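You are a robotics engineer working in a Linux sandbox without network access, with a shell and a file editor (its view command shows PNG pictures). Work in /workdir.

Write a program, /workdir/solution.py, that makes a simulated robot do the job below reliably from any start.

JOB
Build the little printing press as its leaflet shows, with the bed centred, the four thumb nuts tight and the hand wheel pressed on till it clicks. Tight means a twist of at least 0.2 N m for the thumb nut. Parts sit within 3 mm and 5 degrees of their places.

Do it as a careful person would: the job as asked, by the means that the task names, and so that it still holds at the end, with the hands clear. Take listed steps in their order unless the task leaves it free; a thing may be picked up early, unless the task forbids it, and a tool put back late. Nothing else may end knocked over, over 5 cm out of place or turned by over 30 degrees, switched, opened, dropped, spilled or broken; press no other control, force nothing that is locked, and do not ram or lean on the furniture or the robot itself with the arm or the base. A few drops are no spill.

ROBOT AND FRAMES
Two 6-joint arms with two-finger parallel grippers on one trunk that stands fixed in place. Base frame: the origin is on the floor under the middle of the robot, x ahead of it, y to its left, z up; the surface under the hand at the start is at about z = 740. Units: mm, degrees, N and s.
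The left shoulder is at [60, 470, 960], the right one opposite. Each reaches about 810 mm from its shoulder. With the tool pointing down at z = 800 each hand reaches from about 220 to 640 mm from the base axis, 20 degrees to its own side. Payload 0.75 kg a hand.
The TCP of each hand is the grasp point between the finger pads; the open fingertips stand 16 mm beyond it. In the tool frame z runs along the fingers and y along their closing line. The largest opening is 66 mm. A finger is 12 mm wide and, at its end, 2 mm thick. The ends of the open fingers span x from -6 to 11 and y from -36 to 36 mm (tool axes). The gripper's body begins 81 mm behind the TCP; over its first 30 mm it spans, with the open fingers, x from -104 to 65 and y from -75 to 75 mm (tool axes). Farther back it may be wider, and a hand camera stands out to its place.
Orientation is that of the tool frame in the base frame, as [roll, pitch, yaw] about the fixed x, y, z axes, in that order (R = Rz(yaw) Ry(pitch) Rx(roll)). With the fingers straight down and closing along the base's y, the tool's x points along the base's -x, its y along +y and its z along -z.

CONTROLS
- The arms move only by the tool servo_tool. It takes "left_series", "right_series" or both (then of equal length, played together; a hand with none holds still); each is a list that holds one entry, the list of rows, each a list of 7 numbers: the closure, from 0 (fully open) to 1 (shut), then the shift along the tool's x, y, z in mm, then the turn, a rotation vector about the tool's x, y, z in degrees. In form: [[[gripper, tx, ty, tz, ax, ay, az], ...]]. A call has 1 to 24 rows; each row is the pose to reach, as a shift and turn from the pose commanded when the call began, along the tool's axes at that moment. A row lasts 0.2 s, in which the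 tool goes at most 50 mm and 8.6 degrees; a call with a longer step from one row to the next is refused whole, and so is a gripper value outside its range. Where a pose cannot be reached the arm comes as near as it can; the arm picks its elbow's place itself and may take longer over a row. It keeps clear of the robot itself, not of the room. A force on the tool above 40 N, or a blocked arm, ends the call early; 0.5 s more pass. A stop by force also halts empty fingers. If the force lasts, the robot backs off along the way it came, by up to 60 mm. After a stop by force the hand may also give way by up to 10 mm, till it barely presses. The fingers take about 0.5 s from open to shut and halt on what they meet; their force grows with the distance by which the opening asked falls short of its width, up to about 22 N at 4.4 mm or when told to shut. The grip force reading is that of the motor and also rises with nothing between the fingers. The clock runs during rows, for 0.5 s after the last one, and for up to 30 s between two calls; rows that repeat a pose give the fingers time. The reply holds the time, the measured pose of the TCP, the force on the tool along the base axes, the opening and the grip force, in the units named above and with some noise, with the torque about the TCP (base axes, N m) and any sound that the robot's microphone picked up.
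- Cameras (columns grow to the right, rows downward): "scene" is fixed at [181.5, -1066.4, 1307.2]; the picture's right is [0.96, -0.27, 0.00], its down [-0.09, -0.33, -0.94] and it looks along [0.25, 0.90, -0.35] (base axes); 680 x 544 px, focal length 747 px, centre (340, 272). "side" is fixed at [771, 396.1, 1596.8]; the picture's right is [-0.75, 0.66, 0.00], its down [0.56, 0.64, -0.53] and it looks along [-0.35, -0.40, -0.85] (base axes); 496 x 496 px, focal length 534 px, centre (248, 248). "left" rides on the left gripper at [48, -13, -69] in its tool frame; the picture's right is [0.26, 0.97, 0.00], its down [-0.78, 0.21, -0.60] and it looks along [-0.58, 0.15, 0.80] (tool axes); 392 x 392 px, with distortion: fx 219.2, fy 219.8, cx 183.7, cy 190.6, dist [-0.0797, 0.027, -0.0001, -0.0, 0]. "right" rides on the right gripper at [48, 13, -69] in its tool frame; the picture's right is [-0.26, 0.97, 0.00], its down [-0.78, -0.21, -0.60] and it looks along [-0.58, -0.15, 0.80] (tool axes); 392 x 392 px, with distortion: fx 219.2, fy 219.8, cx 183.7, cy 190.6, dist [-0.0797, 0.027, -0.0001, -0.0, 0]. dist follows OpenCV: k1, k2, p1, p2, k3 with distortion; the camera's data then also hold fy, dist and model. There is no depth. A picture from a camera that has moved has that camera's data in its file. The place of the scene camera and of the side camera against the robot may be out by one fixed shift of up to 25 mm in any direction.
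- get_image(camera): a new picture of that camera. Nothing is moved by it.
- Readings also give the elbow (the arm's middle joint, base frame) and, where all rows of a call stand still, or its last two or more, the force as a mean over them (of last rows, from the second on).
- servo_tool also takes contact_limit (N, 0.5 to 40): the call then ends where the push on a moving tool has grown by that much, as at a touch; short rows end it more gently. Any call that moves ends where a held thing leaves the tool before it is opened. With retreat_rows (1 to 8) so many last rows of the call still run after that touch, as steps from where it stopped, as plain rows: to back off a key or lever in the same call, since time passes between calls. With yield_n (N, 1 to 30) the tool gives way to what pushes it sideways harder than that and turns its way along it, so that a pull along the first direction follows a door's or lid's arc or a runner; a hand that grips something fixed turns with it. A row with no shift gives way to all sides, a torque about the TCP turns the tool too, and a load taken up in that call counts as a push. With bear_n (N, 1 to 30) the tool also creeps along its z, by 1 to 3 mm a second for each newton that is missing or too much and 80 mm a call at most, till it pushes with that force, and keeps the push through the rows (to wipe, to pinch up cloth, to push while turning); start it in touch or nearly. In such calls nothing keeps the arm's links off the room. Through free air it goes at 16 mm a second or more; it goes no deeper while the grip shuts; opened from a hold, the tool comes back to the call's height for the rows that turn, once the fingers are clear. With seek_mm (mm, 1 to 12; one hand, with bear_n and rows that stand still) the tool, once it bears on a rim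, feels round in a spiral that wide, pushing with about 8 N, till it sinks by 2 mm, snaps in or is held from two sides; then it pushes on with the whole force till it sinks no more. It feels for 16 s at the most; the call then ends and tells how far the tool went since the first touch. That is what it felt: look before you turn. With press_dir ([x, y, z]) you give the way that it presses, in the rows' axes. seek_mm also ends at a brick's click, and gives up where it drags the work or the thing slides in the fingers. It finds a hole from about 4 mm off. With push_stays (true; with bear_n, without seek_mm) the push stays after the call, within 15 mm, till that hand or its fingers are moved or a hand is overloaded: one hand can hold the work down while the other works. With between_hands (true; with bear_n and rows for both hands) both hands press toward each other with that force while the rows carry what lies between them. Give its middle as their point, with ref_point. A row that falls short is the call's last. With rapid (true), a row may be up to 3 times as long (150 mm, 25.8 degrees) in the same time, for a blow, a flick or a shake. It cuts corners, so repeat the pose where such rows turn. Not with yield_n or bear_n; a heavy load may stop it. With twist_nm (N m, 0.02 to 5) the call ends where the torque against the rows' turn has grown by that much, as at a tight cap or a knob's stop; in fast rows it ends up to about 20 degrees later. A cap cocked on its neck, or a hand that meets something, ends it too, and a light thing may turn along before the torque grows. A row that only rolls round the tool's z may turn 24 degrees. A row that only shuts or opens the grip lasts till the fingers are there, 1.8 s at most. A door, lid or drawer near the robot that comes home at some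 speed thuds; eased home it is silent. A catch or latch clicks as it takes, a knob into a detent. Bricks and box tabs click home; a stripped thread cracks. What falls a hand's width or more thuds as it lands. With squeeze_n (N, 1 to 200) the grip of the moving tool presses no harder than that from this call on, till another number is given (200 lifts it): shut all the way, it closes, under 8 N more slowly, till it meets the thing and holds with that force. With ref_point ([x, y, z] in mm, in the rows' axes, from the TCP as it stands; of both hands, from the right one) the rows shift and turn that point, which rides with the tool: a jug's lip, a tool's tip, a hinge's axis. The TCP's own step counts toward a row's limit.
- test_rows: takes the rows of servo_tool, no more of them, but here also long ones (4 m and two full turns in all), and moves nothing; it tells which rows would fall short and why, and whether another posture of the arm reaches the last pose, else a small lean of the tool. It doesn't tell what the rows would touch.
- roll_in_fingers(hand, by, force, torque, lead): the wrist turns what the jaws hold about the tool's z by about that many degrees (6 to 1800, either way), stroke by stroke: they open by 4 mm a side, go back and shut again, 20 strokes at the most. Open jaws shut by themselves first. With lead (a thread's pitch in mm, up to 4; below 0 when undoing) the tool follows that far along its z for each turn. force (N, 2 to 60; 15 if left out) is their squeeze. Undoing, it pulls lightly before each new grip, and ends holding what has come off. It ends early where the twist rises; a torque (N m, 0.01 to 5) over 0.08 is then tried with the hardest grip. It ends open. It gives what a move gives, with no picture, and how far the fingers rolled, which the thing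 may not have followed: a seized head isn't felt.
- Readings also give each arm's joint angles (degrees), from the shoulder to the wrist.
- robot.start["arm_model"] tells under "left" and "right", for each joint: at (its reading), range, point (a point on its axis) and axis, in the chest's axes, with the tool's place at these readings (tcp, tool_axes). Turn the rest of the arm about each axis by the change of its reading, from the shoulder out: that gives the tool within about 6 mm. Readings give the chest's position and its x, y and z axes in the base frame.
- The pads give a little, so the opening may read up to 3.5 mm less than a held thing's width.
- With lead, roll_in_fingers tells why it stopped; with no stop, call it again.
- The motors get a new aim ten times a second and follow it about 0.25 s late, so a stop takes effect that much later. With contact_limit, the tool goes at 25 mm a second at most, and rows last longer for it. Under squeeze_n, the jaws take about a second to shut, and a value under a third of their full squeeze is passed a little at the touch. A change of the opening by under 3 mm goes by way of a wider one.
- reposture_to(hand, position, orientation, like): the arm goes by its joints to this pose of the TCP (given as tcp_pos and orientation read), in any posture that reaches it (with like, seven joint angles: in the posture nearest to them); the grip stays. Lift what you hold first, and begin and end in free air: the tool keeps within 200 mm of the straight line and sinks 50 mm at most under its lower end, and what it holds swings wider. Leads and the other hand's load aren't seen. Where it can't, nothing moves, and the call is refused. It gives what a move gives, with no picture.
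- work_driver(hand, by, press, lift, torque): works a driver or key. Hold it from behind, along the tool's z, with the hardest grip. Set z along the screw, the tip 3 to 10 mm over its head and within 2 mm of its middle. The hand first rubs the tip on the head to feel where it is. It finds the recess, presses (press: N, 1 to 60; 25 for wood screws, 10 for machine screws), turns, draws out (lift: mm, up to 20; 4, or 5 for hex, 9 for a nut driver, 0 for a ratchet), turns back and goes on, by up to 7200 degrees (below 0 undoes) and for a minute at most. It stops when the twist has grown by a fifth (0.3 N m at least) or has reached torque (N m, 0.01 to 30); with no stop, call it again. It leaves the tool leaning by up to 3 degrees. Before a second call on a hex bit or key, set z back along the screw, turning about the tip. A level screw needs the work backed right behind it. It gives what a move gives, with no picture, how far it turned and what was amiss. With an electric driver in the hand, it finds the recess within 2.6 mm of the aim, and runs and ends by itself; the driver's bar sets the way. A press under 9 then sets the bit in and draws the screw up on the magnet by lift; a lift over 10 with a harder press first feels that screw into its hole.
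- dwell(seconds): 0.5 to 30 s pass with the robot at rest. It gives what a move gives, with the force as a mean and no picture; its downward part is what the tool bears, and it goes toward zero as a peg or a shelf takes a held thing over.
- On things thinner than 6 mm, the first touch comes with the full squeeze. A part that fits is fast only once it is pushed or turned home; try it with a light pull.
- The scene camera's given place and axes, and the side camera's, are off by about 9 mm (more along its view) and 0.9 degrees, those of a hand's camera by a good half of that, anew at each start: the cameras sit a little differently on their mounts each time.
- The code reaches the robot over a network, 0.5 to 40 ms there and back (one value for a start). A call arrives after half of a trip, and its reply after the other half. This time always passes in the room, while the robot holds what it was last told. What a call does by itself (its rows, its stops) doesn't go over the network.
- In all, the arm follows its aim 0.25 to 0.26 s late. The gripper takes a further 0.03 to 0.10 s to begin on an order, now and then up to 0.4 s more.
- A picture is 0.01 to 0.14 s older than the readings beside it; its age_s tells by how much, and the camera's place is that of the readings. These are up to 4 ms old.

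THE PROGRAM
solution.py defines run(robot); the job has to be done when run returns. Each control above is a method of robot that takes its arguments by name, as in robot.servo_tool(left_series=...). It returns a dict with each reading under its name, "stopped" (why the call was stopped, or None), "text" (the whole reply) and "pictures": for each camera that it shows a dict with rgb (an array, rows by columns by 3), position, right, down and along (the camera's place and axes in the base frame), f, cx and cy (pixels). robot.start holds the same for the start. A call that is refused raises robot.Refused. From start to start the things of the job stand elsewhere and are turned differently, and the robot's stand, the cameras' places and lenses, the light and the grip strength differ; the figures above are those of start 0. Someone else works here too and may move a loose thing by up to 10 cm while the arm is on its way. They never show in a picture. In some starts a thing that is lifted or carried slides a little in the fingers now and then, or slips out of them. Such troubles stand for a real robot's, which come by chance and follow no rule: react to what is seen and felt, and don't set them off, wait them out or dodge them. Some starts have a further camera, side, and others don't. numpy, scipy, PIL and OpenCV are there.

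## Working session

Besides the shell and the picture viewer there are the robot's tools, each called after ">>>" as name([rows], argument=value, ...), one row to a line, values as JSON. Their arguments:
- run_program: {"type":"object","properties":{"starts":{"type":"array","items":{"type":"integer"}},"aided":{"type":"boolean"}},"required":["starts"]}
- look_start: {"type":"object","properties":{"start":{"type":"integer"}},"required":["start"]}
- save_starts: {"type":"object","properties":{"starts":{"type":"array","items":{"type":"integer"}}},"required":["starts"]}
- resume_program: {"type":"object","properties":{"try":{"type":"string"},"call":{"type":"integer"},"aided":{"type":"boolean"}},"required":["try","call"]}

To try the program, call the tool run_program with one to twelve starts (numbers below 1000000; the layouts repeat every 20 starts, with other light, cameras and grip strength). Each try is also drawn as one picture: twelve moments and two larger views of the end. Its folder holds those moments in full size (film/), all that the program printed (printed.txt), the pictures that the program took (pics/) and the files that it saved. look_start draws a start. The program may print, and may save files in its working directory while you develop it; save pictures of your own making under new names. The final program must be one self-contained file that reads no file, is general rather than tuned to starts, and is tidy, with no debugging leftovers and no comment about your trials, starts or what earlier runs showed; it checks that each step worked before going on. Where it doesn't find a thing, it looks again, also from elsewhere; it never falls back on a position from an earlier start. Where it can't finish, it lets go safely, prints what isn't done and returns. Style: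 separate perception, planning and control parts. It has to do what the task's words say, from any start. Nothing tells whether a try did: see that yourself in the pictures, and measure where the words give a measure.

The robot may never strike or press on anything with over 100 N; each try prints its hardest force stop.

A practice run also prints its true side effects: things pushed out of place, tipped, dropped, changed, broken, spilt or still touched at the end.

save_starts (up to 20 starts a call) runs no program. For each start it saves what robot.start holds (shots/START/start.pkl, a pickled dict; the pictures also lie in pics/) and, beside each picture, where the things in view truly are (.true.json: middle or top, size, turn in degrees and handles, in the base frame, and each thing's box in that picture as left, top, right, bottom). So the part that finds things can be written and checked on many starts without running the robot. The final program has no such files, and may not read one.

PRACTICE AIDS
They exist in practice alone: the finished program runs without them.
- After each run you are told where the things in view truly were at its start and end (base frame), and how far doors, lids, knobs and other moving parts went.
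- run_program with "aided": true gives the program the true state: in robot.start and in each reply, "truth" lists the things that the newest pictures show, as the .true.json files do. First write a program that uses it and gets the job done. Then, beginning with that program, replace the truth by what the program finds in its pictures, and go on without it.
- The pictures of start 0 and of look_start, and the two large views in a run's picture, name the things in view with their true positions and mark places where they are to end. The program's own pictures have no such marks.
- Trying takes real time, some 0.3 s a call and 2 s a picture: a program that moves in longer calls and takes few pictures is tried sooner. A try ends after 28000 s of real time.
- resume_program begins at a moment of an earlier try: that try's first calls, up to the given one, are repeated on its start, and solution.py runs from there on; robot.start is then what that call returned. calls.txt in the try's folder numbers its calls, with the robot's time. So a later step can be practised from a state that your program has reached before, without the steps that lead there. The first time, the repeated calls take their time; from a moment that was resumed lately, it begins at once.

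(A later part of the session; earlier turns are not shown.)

```bash
cd /workdir && cat src/e_hand.py
```

```text
# ======================================================================================================
# Control: looking, taking and putting
# ======================================================================================================

# Hand poses (x, y, z, yaw, pitch) from which the left camera sees its half of the table; the right mirrors them.
VIEWS = ((340, 110, 930, -15, -5), (450, 110, 930, -20, 0), (545, 150, 905, -8, 5), (550, 260, 915, 0, 0),
         (480, 310, 920, 0, -5), (340, 300, 930, 0, -10))
MORE_VIEWS = ((260, 40, 950, -20, -10), (400, 20, 930, -50, 5), (250, 200, 930, 0, -15), (520, 420, 920, 10, 0),
              (380, 430, 930, 10, -5), (230, 360, 930, 0, -15), (600, 200, 880, -15, 18))
PARK = (230, 380, 980, 0, 10)
SLIP = (4, 0.2, 4, 0.4, 6, 0.4)                 # how a held part may have moved, in the tool's axes
UNGUIDED = ("black roller", "bed", "silver roller")       # nothing leads these to their places
THREAD_PITCH, WRIST_END = 1.25, 165
TIGHT = 0.32                                    # N m as read: the twist asked for, and the wrist's own friction
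PECKS = [(0, 0), (0, 0)] + [(r * np.cos(a), r * np.sin(a)) for r, n in ((1.3, 5), (2.6, 9))
                            for a in np.linspace(0, 2 * np.pi, n, endpoint=False)]


def mirrored(hand, x, y, z, yaw, pitch):
    return pose((x, SIDE[hand] * y, z), downward(SIDE[hand] * yaw, pitch))


def other(hand):
    return HANDS[hand == "left"]


def nearest_hands(place):
    return HANDS if place[1] > 0 else HANDS[::-1]


class Worker:
    """The skills that the leaflet's steps are made of."""

    def __init__(self, robot):
        self.scene = Scene(robot.start)
        self.planner = Planner(self.scene)
        self.rig = Rig(robot, self.scene.linkages)
        self.arms = self.rig.arms
        self.parked = dict.fromkeys(HANDS, False)
        self.asides = {hand: np.zeros(2) for hand in HANDS}     # how far off the studs have been found

    @property
    def base(self):
        return self.scene.find("base")[0]

    def load(self, hand):
        return next((thing for thing in self.scene.things if thing.holder == hand), None)

    def look(self, hand, doubted=None):
        doubted, load = dict(doubted or {}), self.load(hand)
        if load:
            doubted[load] = outer_spreads(load.local, *SLIP)
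            self.scene.loosen(load, doubted[load] / 100)
        return self.scene.observe(hand, self.rig.robot.get_image(camera=hand)["pictures"][hand], doubted)

    def lose(self, thing):
        """Notes that a thing has fallen, somewhere below where it was."""
        frame = self.scene.frame(thing)
        note("DROPPED", thing, frame[:3, 3])
        self.scene.put(thing, None, pose((*frame[:2, 3], TABLE + STANDING[thing.kind]), frame[:3, :3]), np.eye(6))
        thing.lost = True

    def park(self, hand):
        if not self.parked[hand]:
            self.arms[hand].sweep(self.planner.route(hand, mirrored(hand, *PARK), self.load(hand)), 40)
            self.parked[hand] = True

    def travel(self, hand, target, alone=True, lowest=TABLE):
        if alone:
            self.park(other(hand))
        self.parked[hand] = False
        self.arms[hand].sweep(self.planner.route(hand, target, self.load(hand), lowest))

    def rise(self, hand, height):
        arm = self.arms[hand]
        way = Z if self.load(hand) else exit_way(arm.tool)
        arm.line(self.planner.within_reach(hand, shifted(arm.tool, way * height)), free=False)

    def survey(self):
        for hand in HANDS:
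            for view in VIEWS:
                self.travel(hand, mirrored(hand, *view))
                self.look(hand)

    def search(self, kind):
        """Looks till all of a kind are known: where a picture hints at one, where one last was, then everywhere."""
        scene, tried = self.scene, []
        lasts = [scene.frame(thing)[:3, 3] for thing in scene.strayed(kind)]
        views = [(hand, mirrored(hand, *view)) for hand in HANDS for view in MORE_VIEWS + VIEWS]
        if lasts:
            views.sort(key=lambda view: np.linalg.norm(apply(view[1], (-25, 0, 150))[:2] - lasts[0][:2]))
        while views and kind in scene.missing():
            hints = [place for _, hinted, place in sorted(scene.hints, key=lambda hint: -hint[0]) if hinted == kind]
            places = [place for place in hints + lasts if all(np.linalg.norm((place - old)[:2]) > 30 for old in tried)]
            if places and len(tried) < 8:
                tried.append(places[0])
                tour = [(hand, tool) for hand in nearest_hands(places[0]) for tool in self.planner.lookouts(hand, places[0])][:3]
            else:
                tour = [views.pop(0)]
            for hand, tool in tour:
                if kind in scene.missing():
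                    self.peer(hand, tool)

    def peer(self, hand, tool):
        self.arms[hand].closure = 0.0
        try:
            self.travel(hand, tool, lowest=890)
        except Trouble:
            return
        self.look(hand)

    def sight_base(self, hand):
        """Looks at the base, from other places too if it is not where it was; tells whether it has stayed."""
        start, before = self.arms[hand].tool, self.scene.frame(self.base)
        for shift in ((0, 0, 0), (0, 0, 0), (-40, 50, 30), (-40, -50, 30), (40, 50, 30), (40, -50, 30)):
            if any(shift):
                self.travel(hand, shifted(start, shift), lowest=900)
            self.look(hand)
            if self.base.fit or sum(bool(thing.fit and thing.fit.convincing(0.14)) for thing in self.scene.riders(self.base)) > 1:
                return not any(shift) and np.abs(offset(before, self.scene.frame(self.base))).max() < 6
            self.base.lost = True
        raise Trouble("the base is not where it was")

    def take(self, hand, thing, goals, final=False):
        """Grips a thing by a grasp that suits one of the goals; returns the frame at which it is to be put."""
        arm, scene = self.arms[hand], self.scene
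        for _ in range(4):
            plan, expected = self.planner.transfer(hand, thing, goals, final), scene.frame(thing)
            if plan is None:
                raise Trouble(f"the {hand} hand has no grasp for the {thing}")
            grasp, tool = plan.grasp, plan.turn @ plan.grasp.tool
            arm.closure = 0.0
            way = exit_way(expected @ tool)
            self.travel(hand, shifted(expected @ tool, way * 55))
            self.look(hand)
            if not thing.fit:
                (thing.holder or thing).lost = True
                raise Trouble(f"the {thing} is not where it was")
            if np.abs(offset(expected, scene.frame(thing))).max() < 8:
                break
        arm.closure = max(1 - (grasp.width + 2 * grasp.room) / OPENING, 0)
        arm.line(shifted(scene.frame(thing) @ tool, way * 26))
        self.look(hand)
        target, slack = scene.frame(thing) @ tool, min(1.5, grasp.room / 3)
        arm.settle(shifted(target, way * 24), (slack, slack, 4, 2, 2, 2), tries=2)
        arm.line(target, 5)
        arm.settle(target, (1.5, 1.5, 1.2, 2, 2, 2), tries=2)
        arm.grip(0, squeeze_n=200)
        note("pick", hand, thing, scene.frame(thing)[:3, 3], "tilt", round(np.degrees(np.arccos(-target[2, 2]))), grasp.width, arm.linkage.width, self.rig.reply["clock"])
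        if not grasp.width - 5 < arm.linkage.width < grasp.width + 3.5:
            thing.lost = thing.holder is None
            raise Trouble(f"the fingers did not close on the {thing}")
        local = inverse(arm.tool) @ scene.frame(thing) @ plan.turn
        local[:3, :3] = rot(np.cross(local[:3, :3] @ grasp.tool[:3, 1], Y) / RAD) @ local[:3, :3]
        local[1, 3] = inverse(grasp.tool)[1, 3]
        scene.put(thing, hand, local, outer_spreads(local, 2, 0.3, 1.5, 0.5, 2, 0.5))
        thing.grasp, arm.held = grasp, arm.linkage.width
        return plan.goal

    def pick(self, hand, thing, goals, final=False):
        goal = self.take(hand, thing, goals, final)
        self.rise(hand, 35)
        self.look(hand)
        return goal

    def release(self, hand, thing, holder, local, cov):
        """Lets go of a thing that stands at a pose in its new holder, and draws the hand up."""
        self.arms[hand].grip(thing.grasp.width + 2 * HOLDS[thing.kind].ease)
        self.scene.put(thing, holder, local, cov)
        self.rise(hand, 40)

    def set_down(self, hand, thing, frame):
        """Stands the held thing on the table."""
        arm, scene = self.arms[hand], self.scene
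        self.travel(hand, shifted(frame, Z * 35) @ inverse(thing.local))
        self.look(hand)
        arm.line(shifted(frame, Z * 8) @ inverse(thing.local))
        arm.settle(shifted(frame, Z * 6) @ inverse(thing.local), (6, 6, 2, 2, 2, 6), thing.local[:3, 3], 2)
        arm.line(shifted(frame, Z * -1.5) @ inverse(thing.local), 3, free=False)
        frame = pose((*scene.frame(thing)[:2, 3], frame[2, 3]), frame[:3, :3])
        self.release(hand, thing, None, frame, outer_spreads(frame, 3, 3, 0.2, 0.2, 0.2, 3))
        self.look(hand)

    def shift(self, thing, hands, wish, avoid=()):
        """Moves a loose thing to a free place near the wished-for one, and stands it upright there. One that cannot be
        righted in one go is stood on its end, or else moved as it lies. Tells whether any of this could be done."""
        planner, up = self.planner, self.scene.frame(thing)[2, :3]
        lies = [AXES] + [lie for lie in [max(LIES[thing.kind], key=lambda lie: lie[2] @ up)] if lie is not AXES]
        if thing.kind in BLOCKS and abs(up[1]) < 0.7 and len(lies) > 1:
            lies.insert(1, rot(ON_END))
        for (stage, lie), hand in itertools.product(enumerate(lies), hands):
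            for frames in planner.free_places(hand, thing, lie, wish, avoid):
                if stage and planner.transfer(hand, thing, frames):
                    goals = planner.free_places(hand, thing, lies[stage - 1], frames[0][:2, 3], avoid)[0]
                    frames = [frame for frame in frames if planner.transfer(hand, thing, goals, frame=frame)]
                elif stage:
                    continue
                if frames and planner.transfer(hand, thing, frames):
                    self.set_down(hand, thing, self.pick(hand, thing, frames))
                    return True
        return False

    def aim(self, thing, seat, height, aside=(0, 0)):
        """The tool's pose that brings the held thing to a height on its way into its seat."""
        return self.scene.frame(self.base) @ shifted(seat.local, seat.way @ (*aside, height)) @ inverse(thing.local)

    def astray(self, thing, seat):
        """A thing's shift and turn from its seat, in the axes of its way in."""
        frame = inverse(self.scene.frame(self.base)) @ self.scene.frame(thing)
        return np.r_[(frame[:3, 3] - seat.local[:3, 3]) @ seat.way, rotvec(frame @ inverse(seat.local)) @ seat.way]

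    def approach(self, hand, thing, seat):
        """Brings the held thing to the start of its way in, with the base in sight."""
        for _ in range(3):
            self.travel(hand, shifted(self.aim(thing, seat, seat.entry + 12), Z * seat.drop))
            if self.sight_base(hand):
                break
        self.arms[hand].line(self.aim(thing, seat, seat.entry + 12))
        self.look(hand)

    def hover(self, hand, thing, seat, aside):
        """Lines the held thing up just short of its first touch."""
        arm, along = self.arms[hand], self.scene.frame(self.base)[:3, :3] @ seat.way[:, 2]
        foot = apply(thing.local, seat.way[:, 2] @ seat.local[:3, :3] * -min(STANDING[thing.kind], 20))
        arm.line(self.aim(thing, seat, seat.entry + 6, aside), 3)
        arm.settle(self.aim(thing, seat, seat.entry + 3.5, aside), (*(0.5 + np.abs(along)), 1, 1, 0.7), foot)

    def insert(self, hand, thing, seat, height):
        """Feels for the way in, and slides the thing along it to a height short of its seat."""
        self.approach(hand, thing, seat)
        on_studs = thing.kind in ("saddle", "spacer", "clamp", "nut")
        for peck in PECKS:
            aside = np.multiply(peck, thing.kind not in UNGUIDED) + self.asides[hand] * on_studs
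            self.hover(hand, thing, seat, aside)
            note("peck", thing, np.round(aside, 1), self.astray(thing, seat))
            if self.slide(hand, thing, seat, height, aside):
                self.asides[hand] += on_studs * 0.4 * (self.astray(thing, seat)[:2].clip(-1.5, 1.5) - self.asides[hand])
                return
            self.arms[hand].line(self.aim(thing, seat, seat.entry + 14, aside), 5, free=False)
            self.look(hand)
        raise Trouble(f"the {thing} does not go in")

    def slide(self, hand, thing, seat, height, aside):
        """Slides the thing in, easing it past the ledge where a stud's thread ends; false if it does not enter."""
        arm, lag, catches = self.arms[hand], None, 0
        ledge = THREAD_END + STANDING[thing.kind] - seat.local[2, 3]
        goal = seat.entry - 1.5
        while catches < 12:
            arm.line(self.aim(thing, seat, goal - (lag or 0), aside), 4, free=False)
            *astray, level = self.astray(thing, seat)[:3]
            note("   slide", round(goal, 1), lag and round(lag, 1), self.astray(thing, seat), self.rig.reply[hand + "_force"])
            caught = lag is not None and level > goal + 2.2
            if level < height + (3.5 if caught else 0.3):
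                return thing.kind not in UNGUIDED or np.abs(astray).max() < 1.8
            if caught and level > seat.entry - 4.5:
                return False
            if caught:
                catches += 1
                aside = np.array(PECKS[catches]) * 0.7 - 0.4 * np.array(astray)
                arm.line(self.aim(thing, seat, level + 7, aside), 3, free=False)
                goal = level - 4.5
                continue
            lag = np.clip((lag or 0) + level - goal, -1, 3.5)
            aside = aside - 0.6 * np.array(astray) if thing.kind in UNGUIDED else (aside + astray) / 2 if level < ledge - 2.5 else aside
            stride = 4.5 if level > seat.entry - 4.5 else 20
            goal = max(min(height - 1, level - 4), level - stride, min(ledge, level) - 4.5 if level > ledge - 2 else -np.inf)
        raise Trouble(f"the {thing} sticks on its way in")

    def around(self, hand, nut, height, aside=0.0):
        """The tool's pose, upright and rolled as it is, with the fingers about a nut or that much above it."""
        axes = self.arms[hand].tool[:3, :3]
        axes = rot(np.cross(axes[:, 2], -Z) / RAD) @ axes
        return pose(self.scene.frame(nut)[:3, 3] + Z * (height + HOLDS["nut"].tip) - axes @ (aside, 0, TIP[2]), axes)

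    def regrip(self, hand, nut, twist, aside):
        """Opens the fingers, rolls the wrist back, and takes a nut on its stud anew."""
        arm = self.arms[hand]
        arm.grip(42)
        arm.roll(twist)
        self.look(hand)
        target = self.around(hand, nut, -0.3, aside)
        if arm.tool[2, 3] > target[2, 3] + 6:
            arm.line(target, 6)
        arm.settle(target, (1.2, 1.2, 1.4, 1.5, 1.5, 20), TIP, 3)
        arm.grip(0, squeeze_n=200)
        if not 21 < arm.linkage.width < 29:
            if not nut.fit and arm.linkage.width < 12:
                self.lose(nut)
            raise Trouble("the fingers did not close on the nut")

    def stroke(self, hand, nut, seat):
        """Turns a nut as far as the wrist goes, slowly where its seat may be near; tells whether it met resistance."""
        arm = self.arms[hand]
        start = arm.twist
        clear = start + (self.astray(nut, seat)[2] - 3.6) / THREAD_PITCH * 360
        stopped = clear > start + 30 and arm.roll(min(clear, WRIST_END), twist_nm=0.2)
        while not stopped and arm.twist < WRIST_END - 8:
            stopped = arm.roll(min(arm.twist + 180, WRIST_END), 8, twist_nm=0.15)
        nut.local = shifted(nut.local, Z * (start - arm.twist) / 360 * THREAD_PITCH)
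        self.scene.loosen(nut, spreads(0, 0, 0.5, 0, 0, 0))
        self.scene.loosen(self.base, spreads(0.5, 0.5, 0, 0, 0, 0.3) * (16 if stopped else 1))
        note("   stroke", round(start), round(arm.twist), self.astray(nut, seat)[:3], self.rig.reply[hand + "_moment"][2], arm.linkage.width, (stopped or "")[:60])
        return bool(stopped)

    def wring(self, hand):
        """Turns a seated nut on by a few degrees at a time; returns the greatest twist that it took."""
        arm, twists = self.arms[hand], []
        for twist in arm.twist + np.arange(3, 22, 3):
            arm.roll(twist, 1.5)
            twists.append(self.rig.reply[hand + "_moment"][2])
            if twists[-1] > TIGHT + 0.08:
                break
        note("   wring", twists, self.rig.reply.get("heard"))
        arm.roll(arm.twist)
        self.scene.loosen(self.base, spreads(2, 2, 0, 0, 0, 1.5))
        return max(twists)

    def screw_down(self, hand, nut, seat):
        """Runs a nut down its stud stroke by stroke, and tightens it."""
        arm, seated, tries = self.arms[hand], False, 0
        if np.linalg.norm(apply(arm.tool, TIP) - self.scene.frame(nut)[:3, 3]) > 50:
            place = self.scene.frame(nut)[:3, 3]
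            self.travel(hand, pose(place + Z * 60, downward(heading(place - arm.linkage.shoulder) / 2)))
            self.sight_base(hand)
        for _ in range(18):
            self.regrip(hand, nut, -30 if seated else -WRIST_END, 2.5 if seated else 1)
            if not seated:
                seated = self.stroke(hand, nut, seat)
                continue
            twist, tries = self.wring(hand), tries + 1
            if twist > TIGHT - 0.02 * (tries - 1):
                arm.grip(42)
                self.rise(hand, 40)
                self.look(hand)
                note("tight", twist, self.astray(nut, seat), self.rig.reply["clock"])
                if self.astray(nut, seat)[2] > 4.5:
                    raise Trouble("a nut binds before it is down")
                return
            seated = twist > 0.2
        raise Trouble("a nut does not get tight")

    def press_on(self, hand, wheel, seat):
        """Presses the wheel on, harder and harder till it clicks, and then draws the roller back to its middle."""
        arm, way = self.arms[hand], -self.scene.frame(self.base)[:3, :3] @ seat.way[:, 2]
        for force in range(4, 32, 3):
            self.rig.play({arm: [arm.straining(way * force, wheel.local[:3, 3])] * 3})
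            clicked = "click" in str(self.rig.reply.get("heard"))
            note("   press", force, self.astray(wheel, seat), self.rig.reply[hand + "_force"], self.rig.reply.get("heard"))
            if clicked or self.astray(wheel, seat)[2] < -9:
                break
        self.rig.play({arm: [arm.straining(way * 0, wheel.local[:3, 3])] * 2})
        self.scene.loosen(self.base, spreads(4, 4, 0, 0, 0, 2))
        self.look(hand)
        note("pressed", self.astray(wheel, seat))
        if not clicked:
            raise Trouble("the wheel does not click home")
        arm.settle(self.aim(wheel, seat, 0), (1, 1, 2, 3, 3, 3), wheel.local[:3, 3], 2)
```

```bash
cd /workdir && cat src/f_job.py; cat src/y_rec.py t1.py mk.sh
```

```text
# ======================================================================================================
# The job
# ======================================================================================================

BENCH = pose((305, 10, TABLE), rot(Z * -108))       # where both hands reach all of the base from above


# A part's place on the base. It comes in along the z axis of way and first touches at the height entry above its
# place; drop is how much higher than that the hand arrives.
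Seat = collections.namedtuple("Seat", "kind hand local entry drop way")


def seat(kind, hand, place, yaw, entry, way=AXES):
    drop = max(STUD_TOP + STANDING[kind] - place[2] - entry * way[2, 2], 0) + 12
    return Seat(kind, hand, pose(place, rot(Z * yaw)), entry, drop, way)


def on_studs(kind, floor, ys=(0,)):
    return [seat(kind, hand, (-SIDE[hand] * STUD_X, y, floor + STANDING[kind]), 0, STUD_TOP - floor)
            for hand in HANDS for y in ys]


LEAFLET = [
    *on_studs("saddle", PLATE),
    seat("black roller", "right", (0, 0, 39), 90, 8),
    seat("rest", "left", (0, REST_Y, PLATE + 23), 90, 10), seat("rest", "right", (0, -REST_Y, PLATE + 23), 90, 10),
    *on_studs("spacer", 39),
    seat("bed", "left", (0, 0, 60.6), 0, 6),
    seat("silver roller", "right", (0, 0, 83.6), -90, 6),
    *on_studs("clamp", 84),
    *on_studs("nut", 106, (STUD_Y, -STUD_Y)),
    seat("wheel", "right", (AXLE_COLLAR + HUB_FACE, 0, 83.6), -90, AXLE_END - AXLE_COLLAR, rot(Y * 90)),
]


SHORT = {"saddle": 4, "nut": 10, "wheel": 5}        # how far short of its seat a part's slide ends


class Builder(Worker):
    """Follows the leaflet."""

    def __init__(self, robot):
        super().__init__(robot)
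        self.mounted = {}       # the part that sits at each step's seat

    def way_to_bench(self, count=12):
        start = self.scene.frame(self.base)
        turn = wrapped(heading(BENCH[:3, 0]) - heading(start[:3, 0]))
        return [pose(start[:3, 3] + share * (BENCH - start)[:3, 3], rot(Z * turn * share) @ start[:3, :3])
                for share in np.linspace(0, 1, count + 1)]

    def clear_way(self, mover, way):
        """Moves aside the loose parts that stand where the mover will pass; way() gives its frames."""
        for _ in range(12):
            things = self.planner.in_the_way(way(), mover.shape, 18, self.base, mover)
            if not things:
                return
            thing = max(things, key=lambda t: STANDING[t.kind])
            twins = sorted(self.scene.find(thing.kind), key=lambda t: -self.scene.frame(t)[1, 3])
            hand = HANDS[twins.index(thing) >= len(twins) / 2]
            avoid = [apply(frame, mover.shape.skeleton * 1.25)[::4, :2] for frame in way()]
            if not self.shift(thing, (hand, other(hand)), (270, SIDE[hand] * 230), avoid):
                break
        raise Trouble(f"the way for the {mover} does not get clear")

    def stud_grip(self, hand, frame):
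        stud = apply(frame, (-SIDE[hand] * STUD_X, -STUD_Y, 62 if len(self.mounted) < 6 else 114))
        axes = downward(heading(stud - self.scene.linkages[hand].shoulder) - SIDE[hand] * 38, 38)
        return pose(stud - axes @ (2, 0, 8), axes)

    def draw_base(self):
        """Draws the base to the bench with both hands, each holding a near stud."""
        self.require("base")
        scene, base = self.scene, self.base
        self.clear_way(base, self.way_to_bench)
        for hand in HANDS:
            arm = self.arms[hand]
            arm.closure = 0.4
            self.travel(hand, shifted(self.stud_grip(hand, scene.frame(base)), Z * 105), alone=hand == "left")
            self.look(hand)
            arm.line(self.stud_grip(hand, scene.frame(base)), 15)
            arm.settle(self.stud_grip(hand, scene.frame(base)), (2, 2, 3, 3, 3, 3), tries=2)
            arm.grip(0, squeeze_n=200)
            note("stud", arm.linkage.width)
        for _ in range(6):
            way = self.way_to_bench(40)
            distance = np.linalg.norm(way[-1][:3, 3] - way[0][:3, 3])
            if distance < 25:
                break
            way = way[1:][:int(40 * 110 / distance)]
            way = way[::-1][::int(200 / distance) + 1][::-1]
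            stopped = self.rig.play({arm: arm.lead(arm.through([self.stud_grip(hand, frame) for frame in way]))
                                     for hand, arm in self.arms.items()})
            left, right = (apply(self.arms[hand].tool, (2, 0, 8)) for hand in HANDS)
            axes = rot(Z * heading(right - left))
            base.local = pose((*((left + right) / 2 + axes[:, 1] * STUD_Y)[:2], TABLE), axes)
            note("drag", stopped, way[-1][:3, 3], heading(way[-1][:3, 0]), base.local[:3, 3], heading(axes[:, 0]), left, right, [a.linkage.width for a in self.arms.values()])
        self.rig.play({arm: [arm.angles] for arm in self.arms.values()})
        scene.put(base, None, base.local, spreads(6, 6, 0.2, 0.2, 0.2, 4))
        for hand in HANDS:
            self.arms[hand].grip(30)
            self.rise(hand, 110)
            self.look(hand)
            self.park(hand)

    def draw_bed(self, hand, bed):
        """Draws the bed toward the shoulder under two fingertips, as it is too flat for a leaning grasp."""
        arm, scene = self.arms[hand], self.scene

        def way():
            outward = (scene.frame(bed)[:3, 3] - arm.linkage.shoulder) * (1, 1, 0)
            return [shifted(scene.frame(bed), unit(outward) * length)
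                    for length in np.linspace(0, min(535 - np.linalg.norm(outward), -40), 7)]

        def touch(frame, height):
            outward = (scene.frame(bed)[:3, 3] - arm.linkage.shoulder)[:2]
            axes = downward(heading(outward), np.degrees(np.arcsin(np.clip((np.linalg.norm(outward) - 570) / 200, 0, 0.7))))
            return pose(frame[:3, 3] + Z * (STANDING["bed"] + height + 5 * abs(axes[2, 0])) - axes @ TIP, axes)

        self.clear_way(bed, way)
        arm.closure = 0.0
        self.travel(hand, touch(scene.frame(bed), 60))
        self.look(hand)
        arm.closure = 0.55
        arm.line(touch(scene.frame(bed), 8))
        arm.line(touch(scene.frame(bed), -5), 3, free=False)
        start = arm.tool[:3, 3]
        note("press bed", apply(arm.tool, TIP), self.rig.reply[hand + "_force"])
        arm.follow(arm.through([touch(frame, -5) for frame in way()[1:]]), free=False)
        note("drawn bed", apply(arm.tool, TIP), self.rig.reply[hand + "_force"])
        scene.put(bed, None, shifted(bed.local, (arm.tool[:3, 3] - start) * (1, 1, 0)), spreads(5, 5, 0.2, 0.2, 0.2, 5))
        self.rise(hand, 70)
        arm.grip(OPENING)
        self.look(hand)

    def require(self, kind):
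        """The things of a kind that are yet to be mounted; they are looked for if need be."""
        self.search(kind)
        things = [thing for thing in self.scene.find(kind) if not thing.lost and thing.holder is None]
        if not things:
            raise Missing(f"a {kind} is not to be found")
        return things

    def goal(self, seat):
        return self.scene.frame(self.base) @ shifted(seat.local, Z * SHORT.get(seat.kind, 0))

    def choose(self, seat):
        """A part for the seat and the hand to take it. One that has tipped over or is out of reach is dealt with first."""
        scene = self.scene
        for _ in range(6):
            things = self.require(seat.kind)
            thing = max(things, key=lambda t: 1e3 * self.on_base(t) + SIDE[seat.hand] * scene.frame(t)[1, 3])
            place = scene.frame(thing)[:3, 3]
            hands = nearest_hands(place)
            for hand in dict.fromkeys((seat.hand, hands[0])):
                if self.planner.transfer(hand, thing, [self.goal(seat)], True):
                    return hand, thing
            if seat.kind == "bed" and np.linalg.norm((place - scene.linkages[hands[0]].shoulder)[:2]) > 540:
                self.draw_bed(hands[0], thing)
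            elif not self.shift(thing, dict.fromkeys((seat.hand, *hands)), (350, SIDE[seat.hand] * 220)):
                self.make_room(thing)
        raise Trouble(f"no hand gets a grasp on the {seat.kind}")

    def on_base(self, thing):
        return np.abs((inverse(self.scene.frame(self.base)) @ self.scene.frame(thing))[:2, 3]).max() < 90

    def make_room(self, thing):
        """Moves away a loose part that stands too near for the fingers to get at a thing."""
        frame = self.scene.frame(thing)
        keep_out = [frame[:3, 3] + cuboid((-80, -80, 0), (80, 80, 1)).corners]
        for margin in (10, 25, 50):
            for neighbour in self.planner.in_the_way([frame], thing.shape, margin, self.base, thing):
                hands = nearest_hands(frame[:3, 3])
                if self.shift(neighbour, hands, (300, SIDE[hands[0]] * 260), keep_out):
                    return
        raise Trouble(f"the fingers cannot get at the {thing}")

    def leave(self, hand, thing, seat):
        """Lets go of a part at its seat, and checks in a picture that it sits there."""
        level = self.astray(thing, seat)[2] if seat.kind in ("nut", "wheel") else 0
        self.release(hand, thing, self.base, shifted(seat.local, seat.way[:, 2] * level),
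                     spreads(0.4, 0.4, 0.4 + abs(level) / 6, 0.3, 0.3, 0.3))
        self.scene.loosen(self.base, spreads(1, 1, 0, 0, 0, 0.7))
        self.look(hand, {thing: spreads(2, 2, 2, 1, 1, 2)})
        astray = self.astray(thing, seat)
        note("seated", thing, astray, thing.fit and np.array(thing.fit[3:6]) * 100, self.rig.reply["clock"])
        if seat.kind != "wheel" and (np.linalg.norm(astray[:2 if seat.kind == "nut" else 3]) > 2.4 or np.abs(astray[3:]).max() > 4):
            self.scene.hand_over(thing, None)
            raise Trouble(f"the {thing} does not sit at its place")

    def mount(self, step):
        """Does a step of the leaflet, or what a failed try has left of it."""
        seat = LEAFLET[step]
        self.require("base")
        if not self.planner.reaches(seat.hand, seat.kind, shifted(self.goal(seat), Z * seat.entry * seat.way[2, 2])):
            self.draw_base()
        if step in self.mounted and self.mounted[step].holder is None:
            del self.mounted[step]
        hand, thing = (seat.hand, self.mounted[step]) if step in self.mounted else self.choose(seat)
        if step not in self.mounted or seat.kind == "wheel":
            goal = self.goal(seat)
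            grip = self.take if step in self.mounted else self.pick
            turned = seat._replace(local=seat.local @ inverse(goal) @ grip(hand, thing, [goal], True))
            if step not in self.mounted:
                self.insert(hand, thing, turned, SHORT.get(seat.kind, 0))
                self.mounted[step] = thing
            if seat.kind == "wheel":
                self.press_on(hand, thing, turned)
            self.leave(hand, thing, seat)
        if seat.kind == "nut":
            self.screw_down(seat.hand, thing, seat)

    def put_away(self, hand, thing):
        """Stands a held part on a free place, in any way that the grasp allows, to be looked at afresh."""
        self.rise(hand, max(905 - self.arms[hand].tool[2, 3], 10))
        obstacles, grasp = self.planner.obstacles(thing), thing.grasp._replace(tool=inverse(thing.local))
        for lie in LIES[thing.kind]:
            for frames in self.planner.free_places(hand, thing, lie, (330, SIDE[hand] * 230)):
                frames = np.concatenate([frame @ symmetries(thing.kind) for frame in frames])
                _, i = self.planner.best_frame(hand, frames, grasp, HOLDS[thing.kind].ease, obstacles, TABLE, 60)
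                if i is not None:
                    self.set_down(hand, thing, frames[i])
                    thing.lost = True
                    return
        raise Trouble(f"there is no place for the {thing}")

    def free_hands(self):
        """Empties the hands and draws them up, after a step has failed."""
        for hand, arm in self.arms.items():
            thing = self.load(hand)
            if thing:
                arm.grip(0)
                if abs(arm.linkage.width - thing.grasp.width) > 5:
                    self.lose(thing)
                elif thing in self.mounted.values():
                    self.scene.hand_over(thing, self.base)
                else:
                    arm.held = arm.linkage.width
                    self.put_away(hand, thing)
            if not self.parked[hand]:
                arm.grip(min(max(arm.linkage.width + 12, 30), OPENING))
                self.rise(hand, np.clip(900 - arm.tool[2, 3], 5, 50))

    def persist(self, step, *arguments):
        """Tries a step again and again, putting right what each failure has left."""
        misses = 0
        for attempt in range(12):
            try:
                if attempt:
                    self.free_hands()
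                    for kind in [kind for kind in ORDER if self.scene.strayed(kind)]:
                        self.search(kind)
                return step(*arguments)
            except Trouble as trouble:
                note("TROUBLE", trouble, self.rig.reply["clock"])
                misses += isinstance(trouble, Missing)
                if attempt == 11 or misses > 1:
                    raise

    def withdraw(self):
        self.free_hands()
        for hand in HANDS:
            self.park(hand)


def run(robot):
    builder, step = Builder(robot), 0
    try:
        builder.persist(builder.survey)
        builder.persist(builder.draw_base)
        for step in range(len(LEAFLET)):
            builder.persist(builder.mount, step)
        print("The press is built.")
    except Trouble as trouble:
        print(f"Stopped, because {trouble}. Not done: " + ", ".join(seat.kind for seat in LEAFLET[step:]) + ".")
    try:
        builder.persist(builder.withdraw)
    except Trouble as trouble:
        print(f"The hands could not be cleared: {trouble}.")


# ---- development only
import pickle, time, sys, os
np.set_printoptions(suppress=True, linewidth=200, precision=1)
note = print
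class Recorder:
    def __init__(self, robot, calls=0):
        self.robot, self.start, self.Refused, self.log = robot, robot.start, robot.Refused, [("start", {}, robot.start)]
        self.calls = calls
    def __getattr__(self, name):
        def call(**kw):
            r = getattr(self.robot, name)(**kw)
            self.calls += 1
            self.log.append((name, kw, r))
            return r
        return call
    def save(self):
        pickle.dump(self.log, open("log.pkl", "wb"))
class OldFit:
    def __new__(cls, *a): return Fit(*(a + (0,))[:8])
def freeze(x):
    import io
    class P(pickle.Pickler):
        def persistent_id(self, o):
            if isinstance(o, Recorder): return "robot"
            if isinstance(o, Shape): return "shape:" + [k for k, s in SHAPES.items() if s is o][0]
            if isinstance(o, type) and globals().get(o.__name__) is o and o.__module__ == Shape.__module__: return "class:" + o.__name__
            if isinstance(o, dict) and "stopped" in o: return "reply"
    f = io.BytesIO(); P(f, 2).dump(x); return f.getvalue()
def thaw(data, robot=None):
    x = _thaw(data, robot); S = x[0] if isinstance(x, tuple) else x.scene
    if not hasattr(S, "hints"): S.hints, S.stands = [], []
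    return x
def _thaw(data, robot=None):
    import io
    class U(pickle.Unpickler):
        def persistent_load(self, k):
            if k == "robot": return robot
            if k == "class:Fit": return OldFit
            if k == "reply": return robot and robot.start
            return (SHAPES if k[0] == "s" else globals())[k[6:]]
    return U(io.BytesIO(data)).load()
_observe = Scene.observe
LOOKS = []
def observe(self, hand, picture, doubted=None):
    LOOKS.append((REC.calls, hand, picture, freeze((self, doubted))))
    return _observe(self, hand, picture, doubted)
Scene.observe = observe
def mark(b, name):
    print(f"== {name} call {REC.calls} clock {b.rig.reply.get('clock')} real {time.time() - T0:.0f}")
    open(f"state{REC.calls}.pkl", "wb").write(freeze(b))
def session(robot, work, resume=None):
    global REC, T0
    T0 = time.time()
    REC = Recorder(robot, resume[1] if resume else 0)
    b = thaw(open(f"/workdir/runs/{resume[0]}/state{resume[1]}.pkl", "rb").read(), REC) if resume else Builder(REC)
    for a in b.arms.values():
        if not hasattr(a, "bias"): a.bias, a.doubt = a.play.mean(0), a.DRIFT ** 2
    try:
        work(b)
    except Exception:
        import traceback; print(traceback.format_exc()[-700:])
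    pickle.dump(LOOKS, open("looks.pkl", "wb"))
    REC.log = [(n, k, {a: v for a, v in r.items() if a != "pictures"}) if n != "start" else (n, k, r) for n, k, r in REC.log]
    REC.save()
def work(b):
    try:
        b.persist(b.survey); mark(b, "survey")
        b.persist(b.draw_base); mark(b, "base")
        for step in range(len(LEAFLET)):
            b.persist(b.mount, step); mark(b, f"{step} {LEAFLET[step].kind}")
        print("BUILT")
    except Trouble as t:
        print("GAVE UP", t)
    b.persist(b.withdraw)
def run(robot):
    session(robot, work)
#!/bin/sh
# usage: mk.sh [dev tail]; without one, builds the final program (note(...) lines are dropped)
cd /workdir
cat src/[a-x]_*.py > lib.py
if [ -n "$1" ]; then cat lib.py src/y_rec.py "$@" > solution.py; else grep -v '^ *note(' lib.py > solution.py; fi
python3 -m py_compile solution.py
```

```bash
cd /workdir && cat dv.py lk.py te.py tc.py; ls runs/023_start60 | head -40; for s in 60 61 62 63 64 65 66 67; do echo "--- $s"; grep -E "TROUBLE|DROPPED|GAVE|BUILT|Error" runs/023_start$s/printed.txt | cut -c1-150 | head -30; done
```

```text
import sys,pickle,json,glob,time
import numpy as np
exec(open('/workdir/lib.py').read()+open('/workdir/src/y_rec.py').read().split('_observe =')[0],globals())
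import mont
np.set_printoptions(suppress=True,linewidth=220,precision=1)
KIND={'press base':'base','black saddle block':'saddle','white spacer block':'spacer','red clamp block':'clamp','bed rest':'rest','press bed':'bed','thumb nut':'nut','black roller':'black roller','silver roller':'silver roller'}
def truths(T):
    out=[]
    for t in T:
        k=KIND.get(t['name'])
        if not k: continue
        c=np.array(t['centre'],float);yaw=t['yaw']+(90 if k=='rest' else 0)
        if k=='base': c[2]-=61
        elif abs(c[2]-740-STANDING[k])<1.1: c[2]=740+STANDING[k]
        if k=='silver roller': c+=rot(Z*yaw)@[0,-20.5,0]
        out.append((k,pose(c,rot(Z*yaw))))
    return out
def draw(S,view,hand,fx=2,plain=False):
    im=cv2.resize(np.ascontiguousarray(mont.up(view.rgb)[::-1,::-1]),None,fx=fx,fy=fx,interpolation=cv2.INTER_CUBIC)
    def dots(P,col):
        if not plain:
            for p in view.pixels(P): cv2.circle(im,tuple((((p+.5)*fx-.5)*8).astype(int)),7 if fx>1.4 else 4,col,-1,16,3)
    P=apply(inverse(S.mount(hand)),finger_outline(S.linkages[hand].width)[:,:3]);dots(P[view.shows(P)],(255,255,0))
    for t in S.things:
        seen=inverse(S.camera(hand))@S.frame(t);rows,_=S.visibility(view,t.shape,S.screens(hand,t))(seen)
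        dots(apply(seen,rows[:,:3]),(0,0,255) if t.lost else (0,255,0) if t.fit else (255,0,255))
    return np.ascontiguousarray(im[::-1,::-1])
def compare(S,T,show=True):
    TT=truths(T);A=[];B=[];nm=[];Yw=[]
    for t in S.things:
        c=[M for k,M in TT if k==t.kind]
        if c:
            F=S.frame(t);M=min(c,key=lambda M:np.linalg.norm(M[:3,3]-F[:3,3]));A.append(F[:3,3]);B.append(M[:3,3]);nm.append(t.kind+'?'*int(t.lost));Yw.append(0 if t.kind=='nut' else wrapped(heading(F[:3,0])-heading(M[:3,0]),180))
    A,B=np.array(A),np.array(B);d=A-B;m=np.median(d,0)
    ok=np.linalg.norm(d-m,axis=1)<15;Rr=Rotation.align_vectors(A[ok]-A[ok].mean(0),B[ok]-B[ok].mean(0))[0];e=A-A[ok].mean(0)-Rr.apply(B-B[ok].mean(0));ya=Rr.as_rotvec(degrees=True)[2]
    miss=[k for k in COUNTS for i in range(COUNTS[k]-len(S.find(k)))]
    if show: print('shift',m.round(1),'rms %.1f'%np.sqrt(np.median((e**2).sum(1))),'bad',[(n,x.round(1).tolist(),round(float(y-ya),1)) for n,x,y in zip(nm,e,Yw) if np.linalg.norm(x)>2.5 or abs(y-ya)>2.5 or '?' in n],'missing',miss)
def folder(run): return sorted(glob.glob('/workdir/runs/'+run+'*'))[0]
def log(run): return pickle.load(open(folder(run)+'/log.pkl','rb'))
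def state(run,n): return thaw(open(folder(run)+f'/state{n}.pkl','rb').read())
def looks(run): return pickle.load(open(folder(run)+'/looks.pkl','rb'))
def replay(entry):
    n,h,p,data=entry;S,d=thaw(data);v=S.observe(h,p,d);return S,v,h
def fits(S): return ' '.join(f'{t.kind[:6]}{"" if t.holder is None else "*"}:{t.fit.support:.2f}/{t.fit.likeness:.2f}' if t.fit else t.kind[:6]+'?' for t in S.things if t.fit or t.lost)
"""lk.py RUN "indices or c<call>" cols fx [plain]: redo looks with the current lib and draw them"""
from dv import *
K=looks(sys.argv[1]);idx=eval(sys.argv[2]);cols=int(sys.argv[3]) if len(sys.argv)>3 else 4;fx=float(sys.argv[4]) if len(sys.argv)>4 else 1
ims=[];lab=[]
for i in idx:
    if i>=len(K): continue
    S,v,h=replay(K[i]);ims.append(draw(S,v,h,fx,len(sys.argv)>5));lab.append(f'{i%len(K)} c{K[i][0]} {h[0]}');print(lab[-1],fits(S))
mont.mont(ims,cols,labels=lab)
"""te.py RUN "indices" [kind]: redoes the looks (with the nearest thing of a kind lost), and reports what is adopted"""
from dv import *
K=looks(sys.argv[1]);ims=[];lab=[]
for i in eval(sys.argv[2]):
    n,h,p,data=K[i];S,d=thaw(data);S.hints=[]
    if len(sys.argv)>3: min([t for t in S.find(sys.argv[3]) if t.holder is None],key=lambda t:np.linalg.norm(S.frame(t)[:3,3]-S.frame(h)[:3,3])).lost=True
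    lost=[t for t in S.things if t.lost];t0=time.time()
    fit0=View.fit;tried=[]
    def fit(self,vis,col,*a):
        f=fit0(self,vis,col,*a)
        if f and sys._getframe(1).f_code.co_name=='examine': F=S.camera(h)@f.frame;tried.append((F[:3,3].round().tolist(),F[2,:3].round(1).tolist(),np.array(f[3:])[[0,1,2,4]].round(2).tolist()))
        return f
    View.fit=fit;v=S.observe(h,p,d);View.fit=fit0
    print(i,h,lost,'->',[(t,S.frame(t)[:3,3].round(),S.frame(t)[2,:3].round(2)) for t in lost if not t.lost],'hints',[(round(float(s),2),k,q.round()) for s,k,q in S.hints],round(time.time()-t0,1))
    for x in sorted(tried,key=lambda x:-x[2][3])[:4]: print('     ',*x)
    ims.append(draw(S,v,h,1.3));lab.append(i)
mont.mont(ims,3,labels=lab)
"""tc.py RUN from to: short call log"""
from dv import *
L=log(sys.argv[1]);a,b=int(sys.argv[2]),int(sys.argv[3]);o=int(sys.argv[4]) if len(sys.argv)>4 else 0
for i in range(a,min(b,len(L)+o)):
    n,k,r=L[i-o]
    if n=='get_image': print(i,'pic',k['camera']);continue
    hs=[h for h in HANDS if h+'_series' in k or k.get('hand')==h] or HANDS
    print(i,n[:5],r['clock'],*[(h[0],len(k[h+'_series'][0]) if h+'_series' in k else '',r[h+'_tcp_pos'],r[h+'_force'],r[h+'_gripper_width'],r[h+'_gripper_force']) for h in hs],r['stopped'] or '',r.get('heard',''))
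calls.txt
film
film.png
log.pkl
looks.pkl
pics
printed.txt
solution.py
state1046.pkl
state130.pkl
state164.pkl
state189.pkl
state223.pkl
state26.pkl
state300.pkl
state343.pkl
state390.pkl
state458.pkl
state515.pkl
state586.pkl
state626.pkl
state714.pkl
state811.pkl
state936.pkl
state99.pkl
--- 60
TROUBLE the way for the base does not get clear 60.9
TROUBLE the fingers did not close on the nut 136.3
TROUBLE the rest does not sit at its place 399.2
TROUBLE a part slipped out of the fingers 410.7
DROPPED rest [257.5  17.7 816.1]
TROUBLE a part slipped out of the fingers 523.4
DROPPED spacer [ 413.2 -162.   795.6]
TROUBLE the silver roller is not where it was 683.5
TROUBLE the clamp does not sit at its place 813.0
TROUBLE the wheel does not click home 1605.2
TROUBLE the wheel does not click home 1623.3
TROUBLE the wheel is not where it was 1629.2
TROUBLE the wheel is not where it was 1646.5
TROUBLE the wheel is not where it was 1663.3
TROUBLE the wheel is not where it was 1694.4
TROUBLE the wheel is not where it was 1711.5
TROUBLE the wheel is not where it was 1728.8
TROUBLE the wheel is not where it was 1759.6
TROUBLE the wheel is not where it was 1776.7
TROUBLE the wheel is not where it was 1793.5
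TROUBLE the wheel is not where it was 1810.8
GAVE UP the wheel is not where it was
--- 61
TROUBLE the base is not where it was 520.3
TROUBLE the silver roller is not where it was 589.0
TypeError: unsupported operand type(s) for -: 'NoneType' and 'float'
--- 62
TROUBLE the saddle does not sit at its place 251.8
TROUBLE the rest does not sit at its place 444.6
TROUBLE the rest does not sit at its place 478.4
TROUBLE the rest does not sit at its place 517.2
TROUBLE the rest does not sit at its place 593.6
TROUBLE the rest does not sit at its place 624.1
TROUBLE the rest does not sit at its place 655.5
TROUBLE the rest does not sit at its place 686.8
TROUBLE the rest does not sit at its place 734.6
TROUBLE the rest does not sit at its place 765.6
TROUBLE the rest does not sit at its place 802.4
TROUBLE the rest sticks on its way in 854.9
TROUBLE the rest does not sit at its place 922.5
GAVE UP the rest does not sit at its place
--- 63
TROUBLE the fingers cannot get at the saddle 105.0
TROUBLE the fingers cannot get at the saddle 105.0
TROUBLE the fingers cannot get at the saddle 105.0
TROUBLE the fingers cannot get at the saddle 105.0
TROUBLE the fingers cannot get at the saddle 105.0
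TROUBLE the fingers cannot get at the saddle 105.0
TROUBLE the fingers cannot get at the saddle 105.0
TROUBLE the fingers cannot get at the saddle 105.0
TROUBLE the fingers cannot get at the saddle 105.0
TROUBLE the fingers cannot get at the saddle 105.0
TROUBLE the fingers cannot get at the saddle 105.0
TROUBLE the fingers cannot get at the saddle 105.0
GAVE UP the fingers cannot get at the saddle
--- 64
TROUBLE the saddle does not sit at its place 190.9
TROUBLE the rest does not sit at its place 383.0
TROUBLE the rest does not sit at its place 418.8
TROUBLE the rest does not sit at its place 445.6
TROUBLE the rest does not sit at its place 475.7
TROUBLE the rest does not sit at its place 502.0
TROUBLE the spacer does not sit at its place 569.8
TROUBLE the silver roller is not where it was 753.6
TROUBLE the wheel does not click home 1675.1
TROUBLE a part slipped out of the fingers 1692.3
DROPPED wheel [300.  -59.6 837.1]
TROUBLE the wheel is not where it was 1718.8
TROUBLE the wheel is not where it was 1757.2
TROUBLE the wheel is not where it was 1785.3
TROUBLE the wheel is not where it was 1818.6
TROUBLE the right arm was stopped on its way: stopped in row 19 (right hand): the force on the tool passed its limit at 43 N (the readings are from af
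TROUBLE the wheel is not where it was 1873.0
TROUBLE the wheel is not where it was 1903.2
TROUBLE the wheel is not where it was 1953.0
TROUBLE the wheel is not where it was 1978.0
TROUBLE the wheel is not where it was 1996.7
GAVE UP the wheel is not where it was
--- 65
TROUBLE the rest does not sit at its place 375.7
TROUBLE the rest sticks on its way in 435.8
TROUBLE the rest does not sit at its place 486.3
TROUBLE the rest does not sit at its place 513.1
TROUBLE the rest does not sit at its place 548.0
TROUBLE the rest does not sit at its place 579.8
TROUBLE the rest does not go in 754.1
TROUBLE the rest does not sit at its place 809.6
TROUBLE the spacer does not sit at its place 891.4
TROUBLE the spacer does not sit at its place 933.8
TROUBLE the spacer sticks on its way in 1031.1
TROUBLE a part slipped out of the fingers 1059.1
DROPPED spacer [ 305.4 -213.9  799.2]
TROUBLE the silver roller is not where it was 1296.0
TROUBLE the silver roller is not where it was 1309.5
TROUBLE the fingers did not close on the silver roller 1444.3
TROUBLE the fingers did not close on the wheel 2215.2
TROUBLE a wheel is not to be found 2458.6
TROUBLE a wheel is not to be found 2697.8
GAVE UP a wheel is not to be found
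--- 66
TROUBLE the spacer does not sit at its place 431.4
TROUBLE the silver roller is not where it was 566.5
TROUBLE a silver roller is not to be found 872.6
TROUBLE a silver roller is not to be found 1177.7
GAVE UP a silver roller is not to be found
--- 67
TROUBLE the rest does not sit at its place 424.7
TROUBLE the rest does not sit at its place 498.8
TROUBLE the rest does not sit at its place 537.8
TROUBLE the base is not where it was 682.0
TROUBLE the base is not where it was 738.0
TROUBLE the base is not where it was 792.3
TROUBLE the base is not where it was 845.6
TROUBLE the base is not where it was 899.7
TROUBLE the base is not where it was 955.6
TROUBLE the base is not where it was 1010.4
TROUBLE the clamp does not sit at its place 1161.2
TROUBLE the clamp does not sit at its place 1189.1
TROUBLE a part slipped out of the fingers 1957.7
DROPPED wheel [290.9 -72.7 834.9]
TROUBLE a wheel is not to be found 2333.6
TROUBLE the wheel is not where it was 2366.8
TROUBLE the wheel is not where it was 2432.6
TROUBLE the wheel is not where it was 2647.8
TROUBLE the wheel is not where it was 2830.8
TROUBLE the wheel is not where it was 2981.8
TROUBLE the wheel is not where it was 3028.1
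TROUBLE the wheel is not where it was 3246.8
TROUBLE the wheel is not where it was 3452.7
TROUBLE the wheel is not where it was 3523.8
TROUBLE the wheel does not click home 3625.3
GAVE UP the wheel does not click home
```

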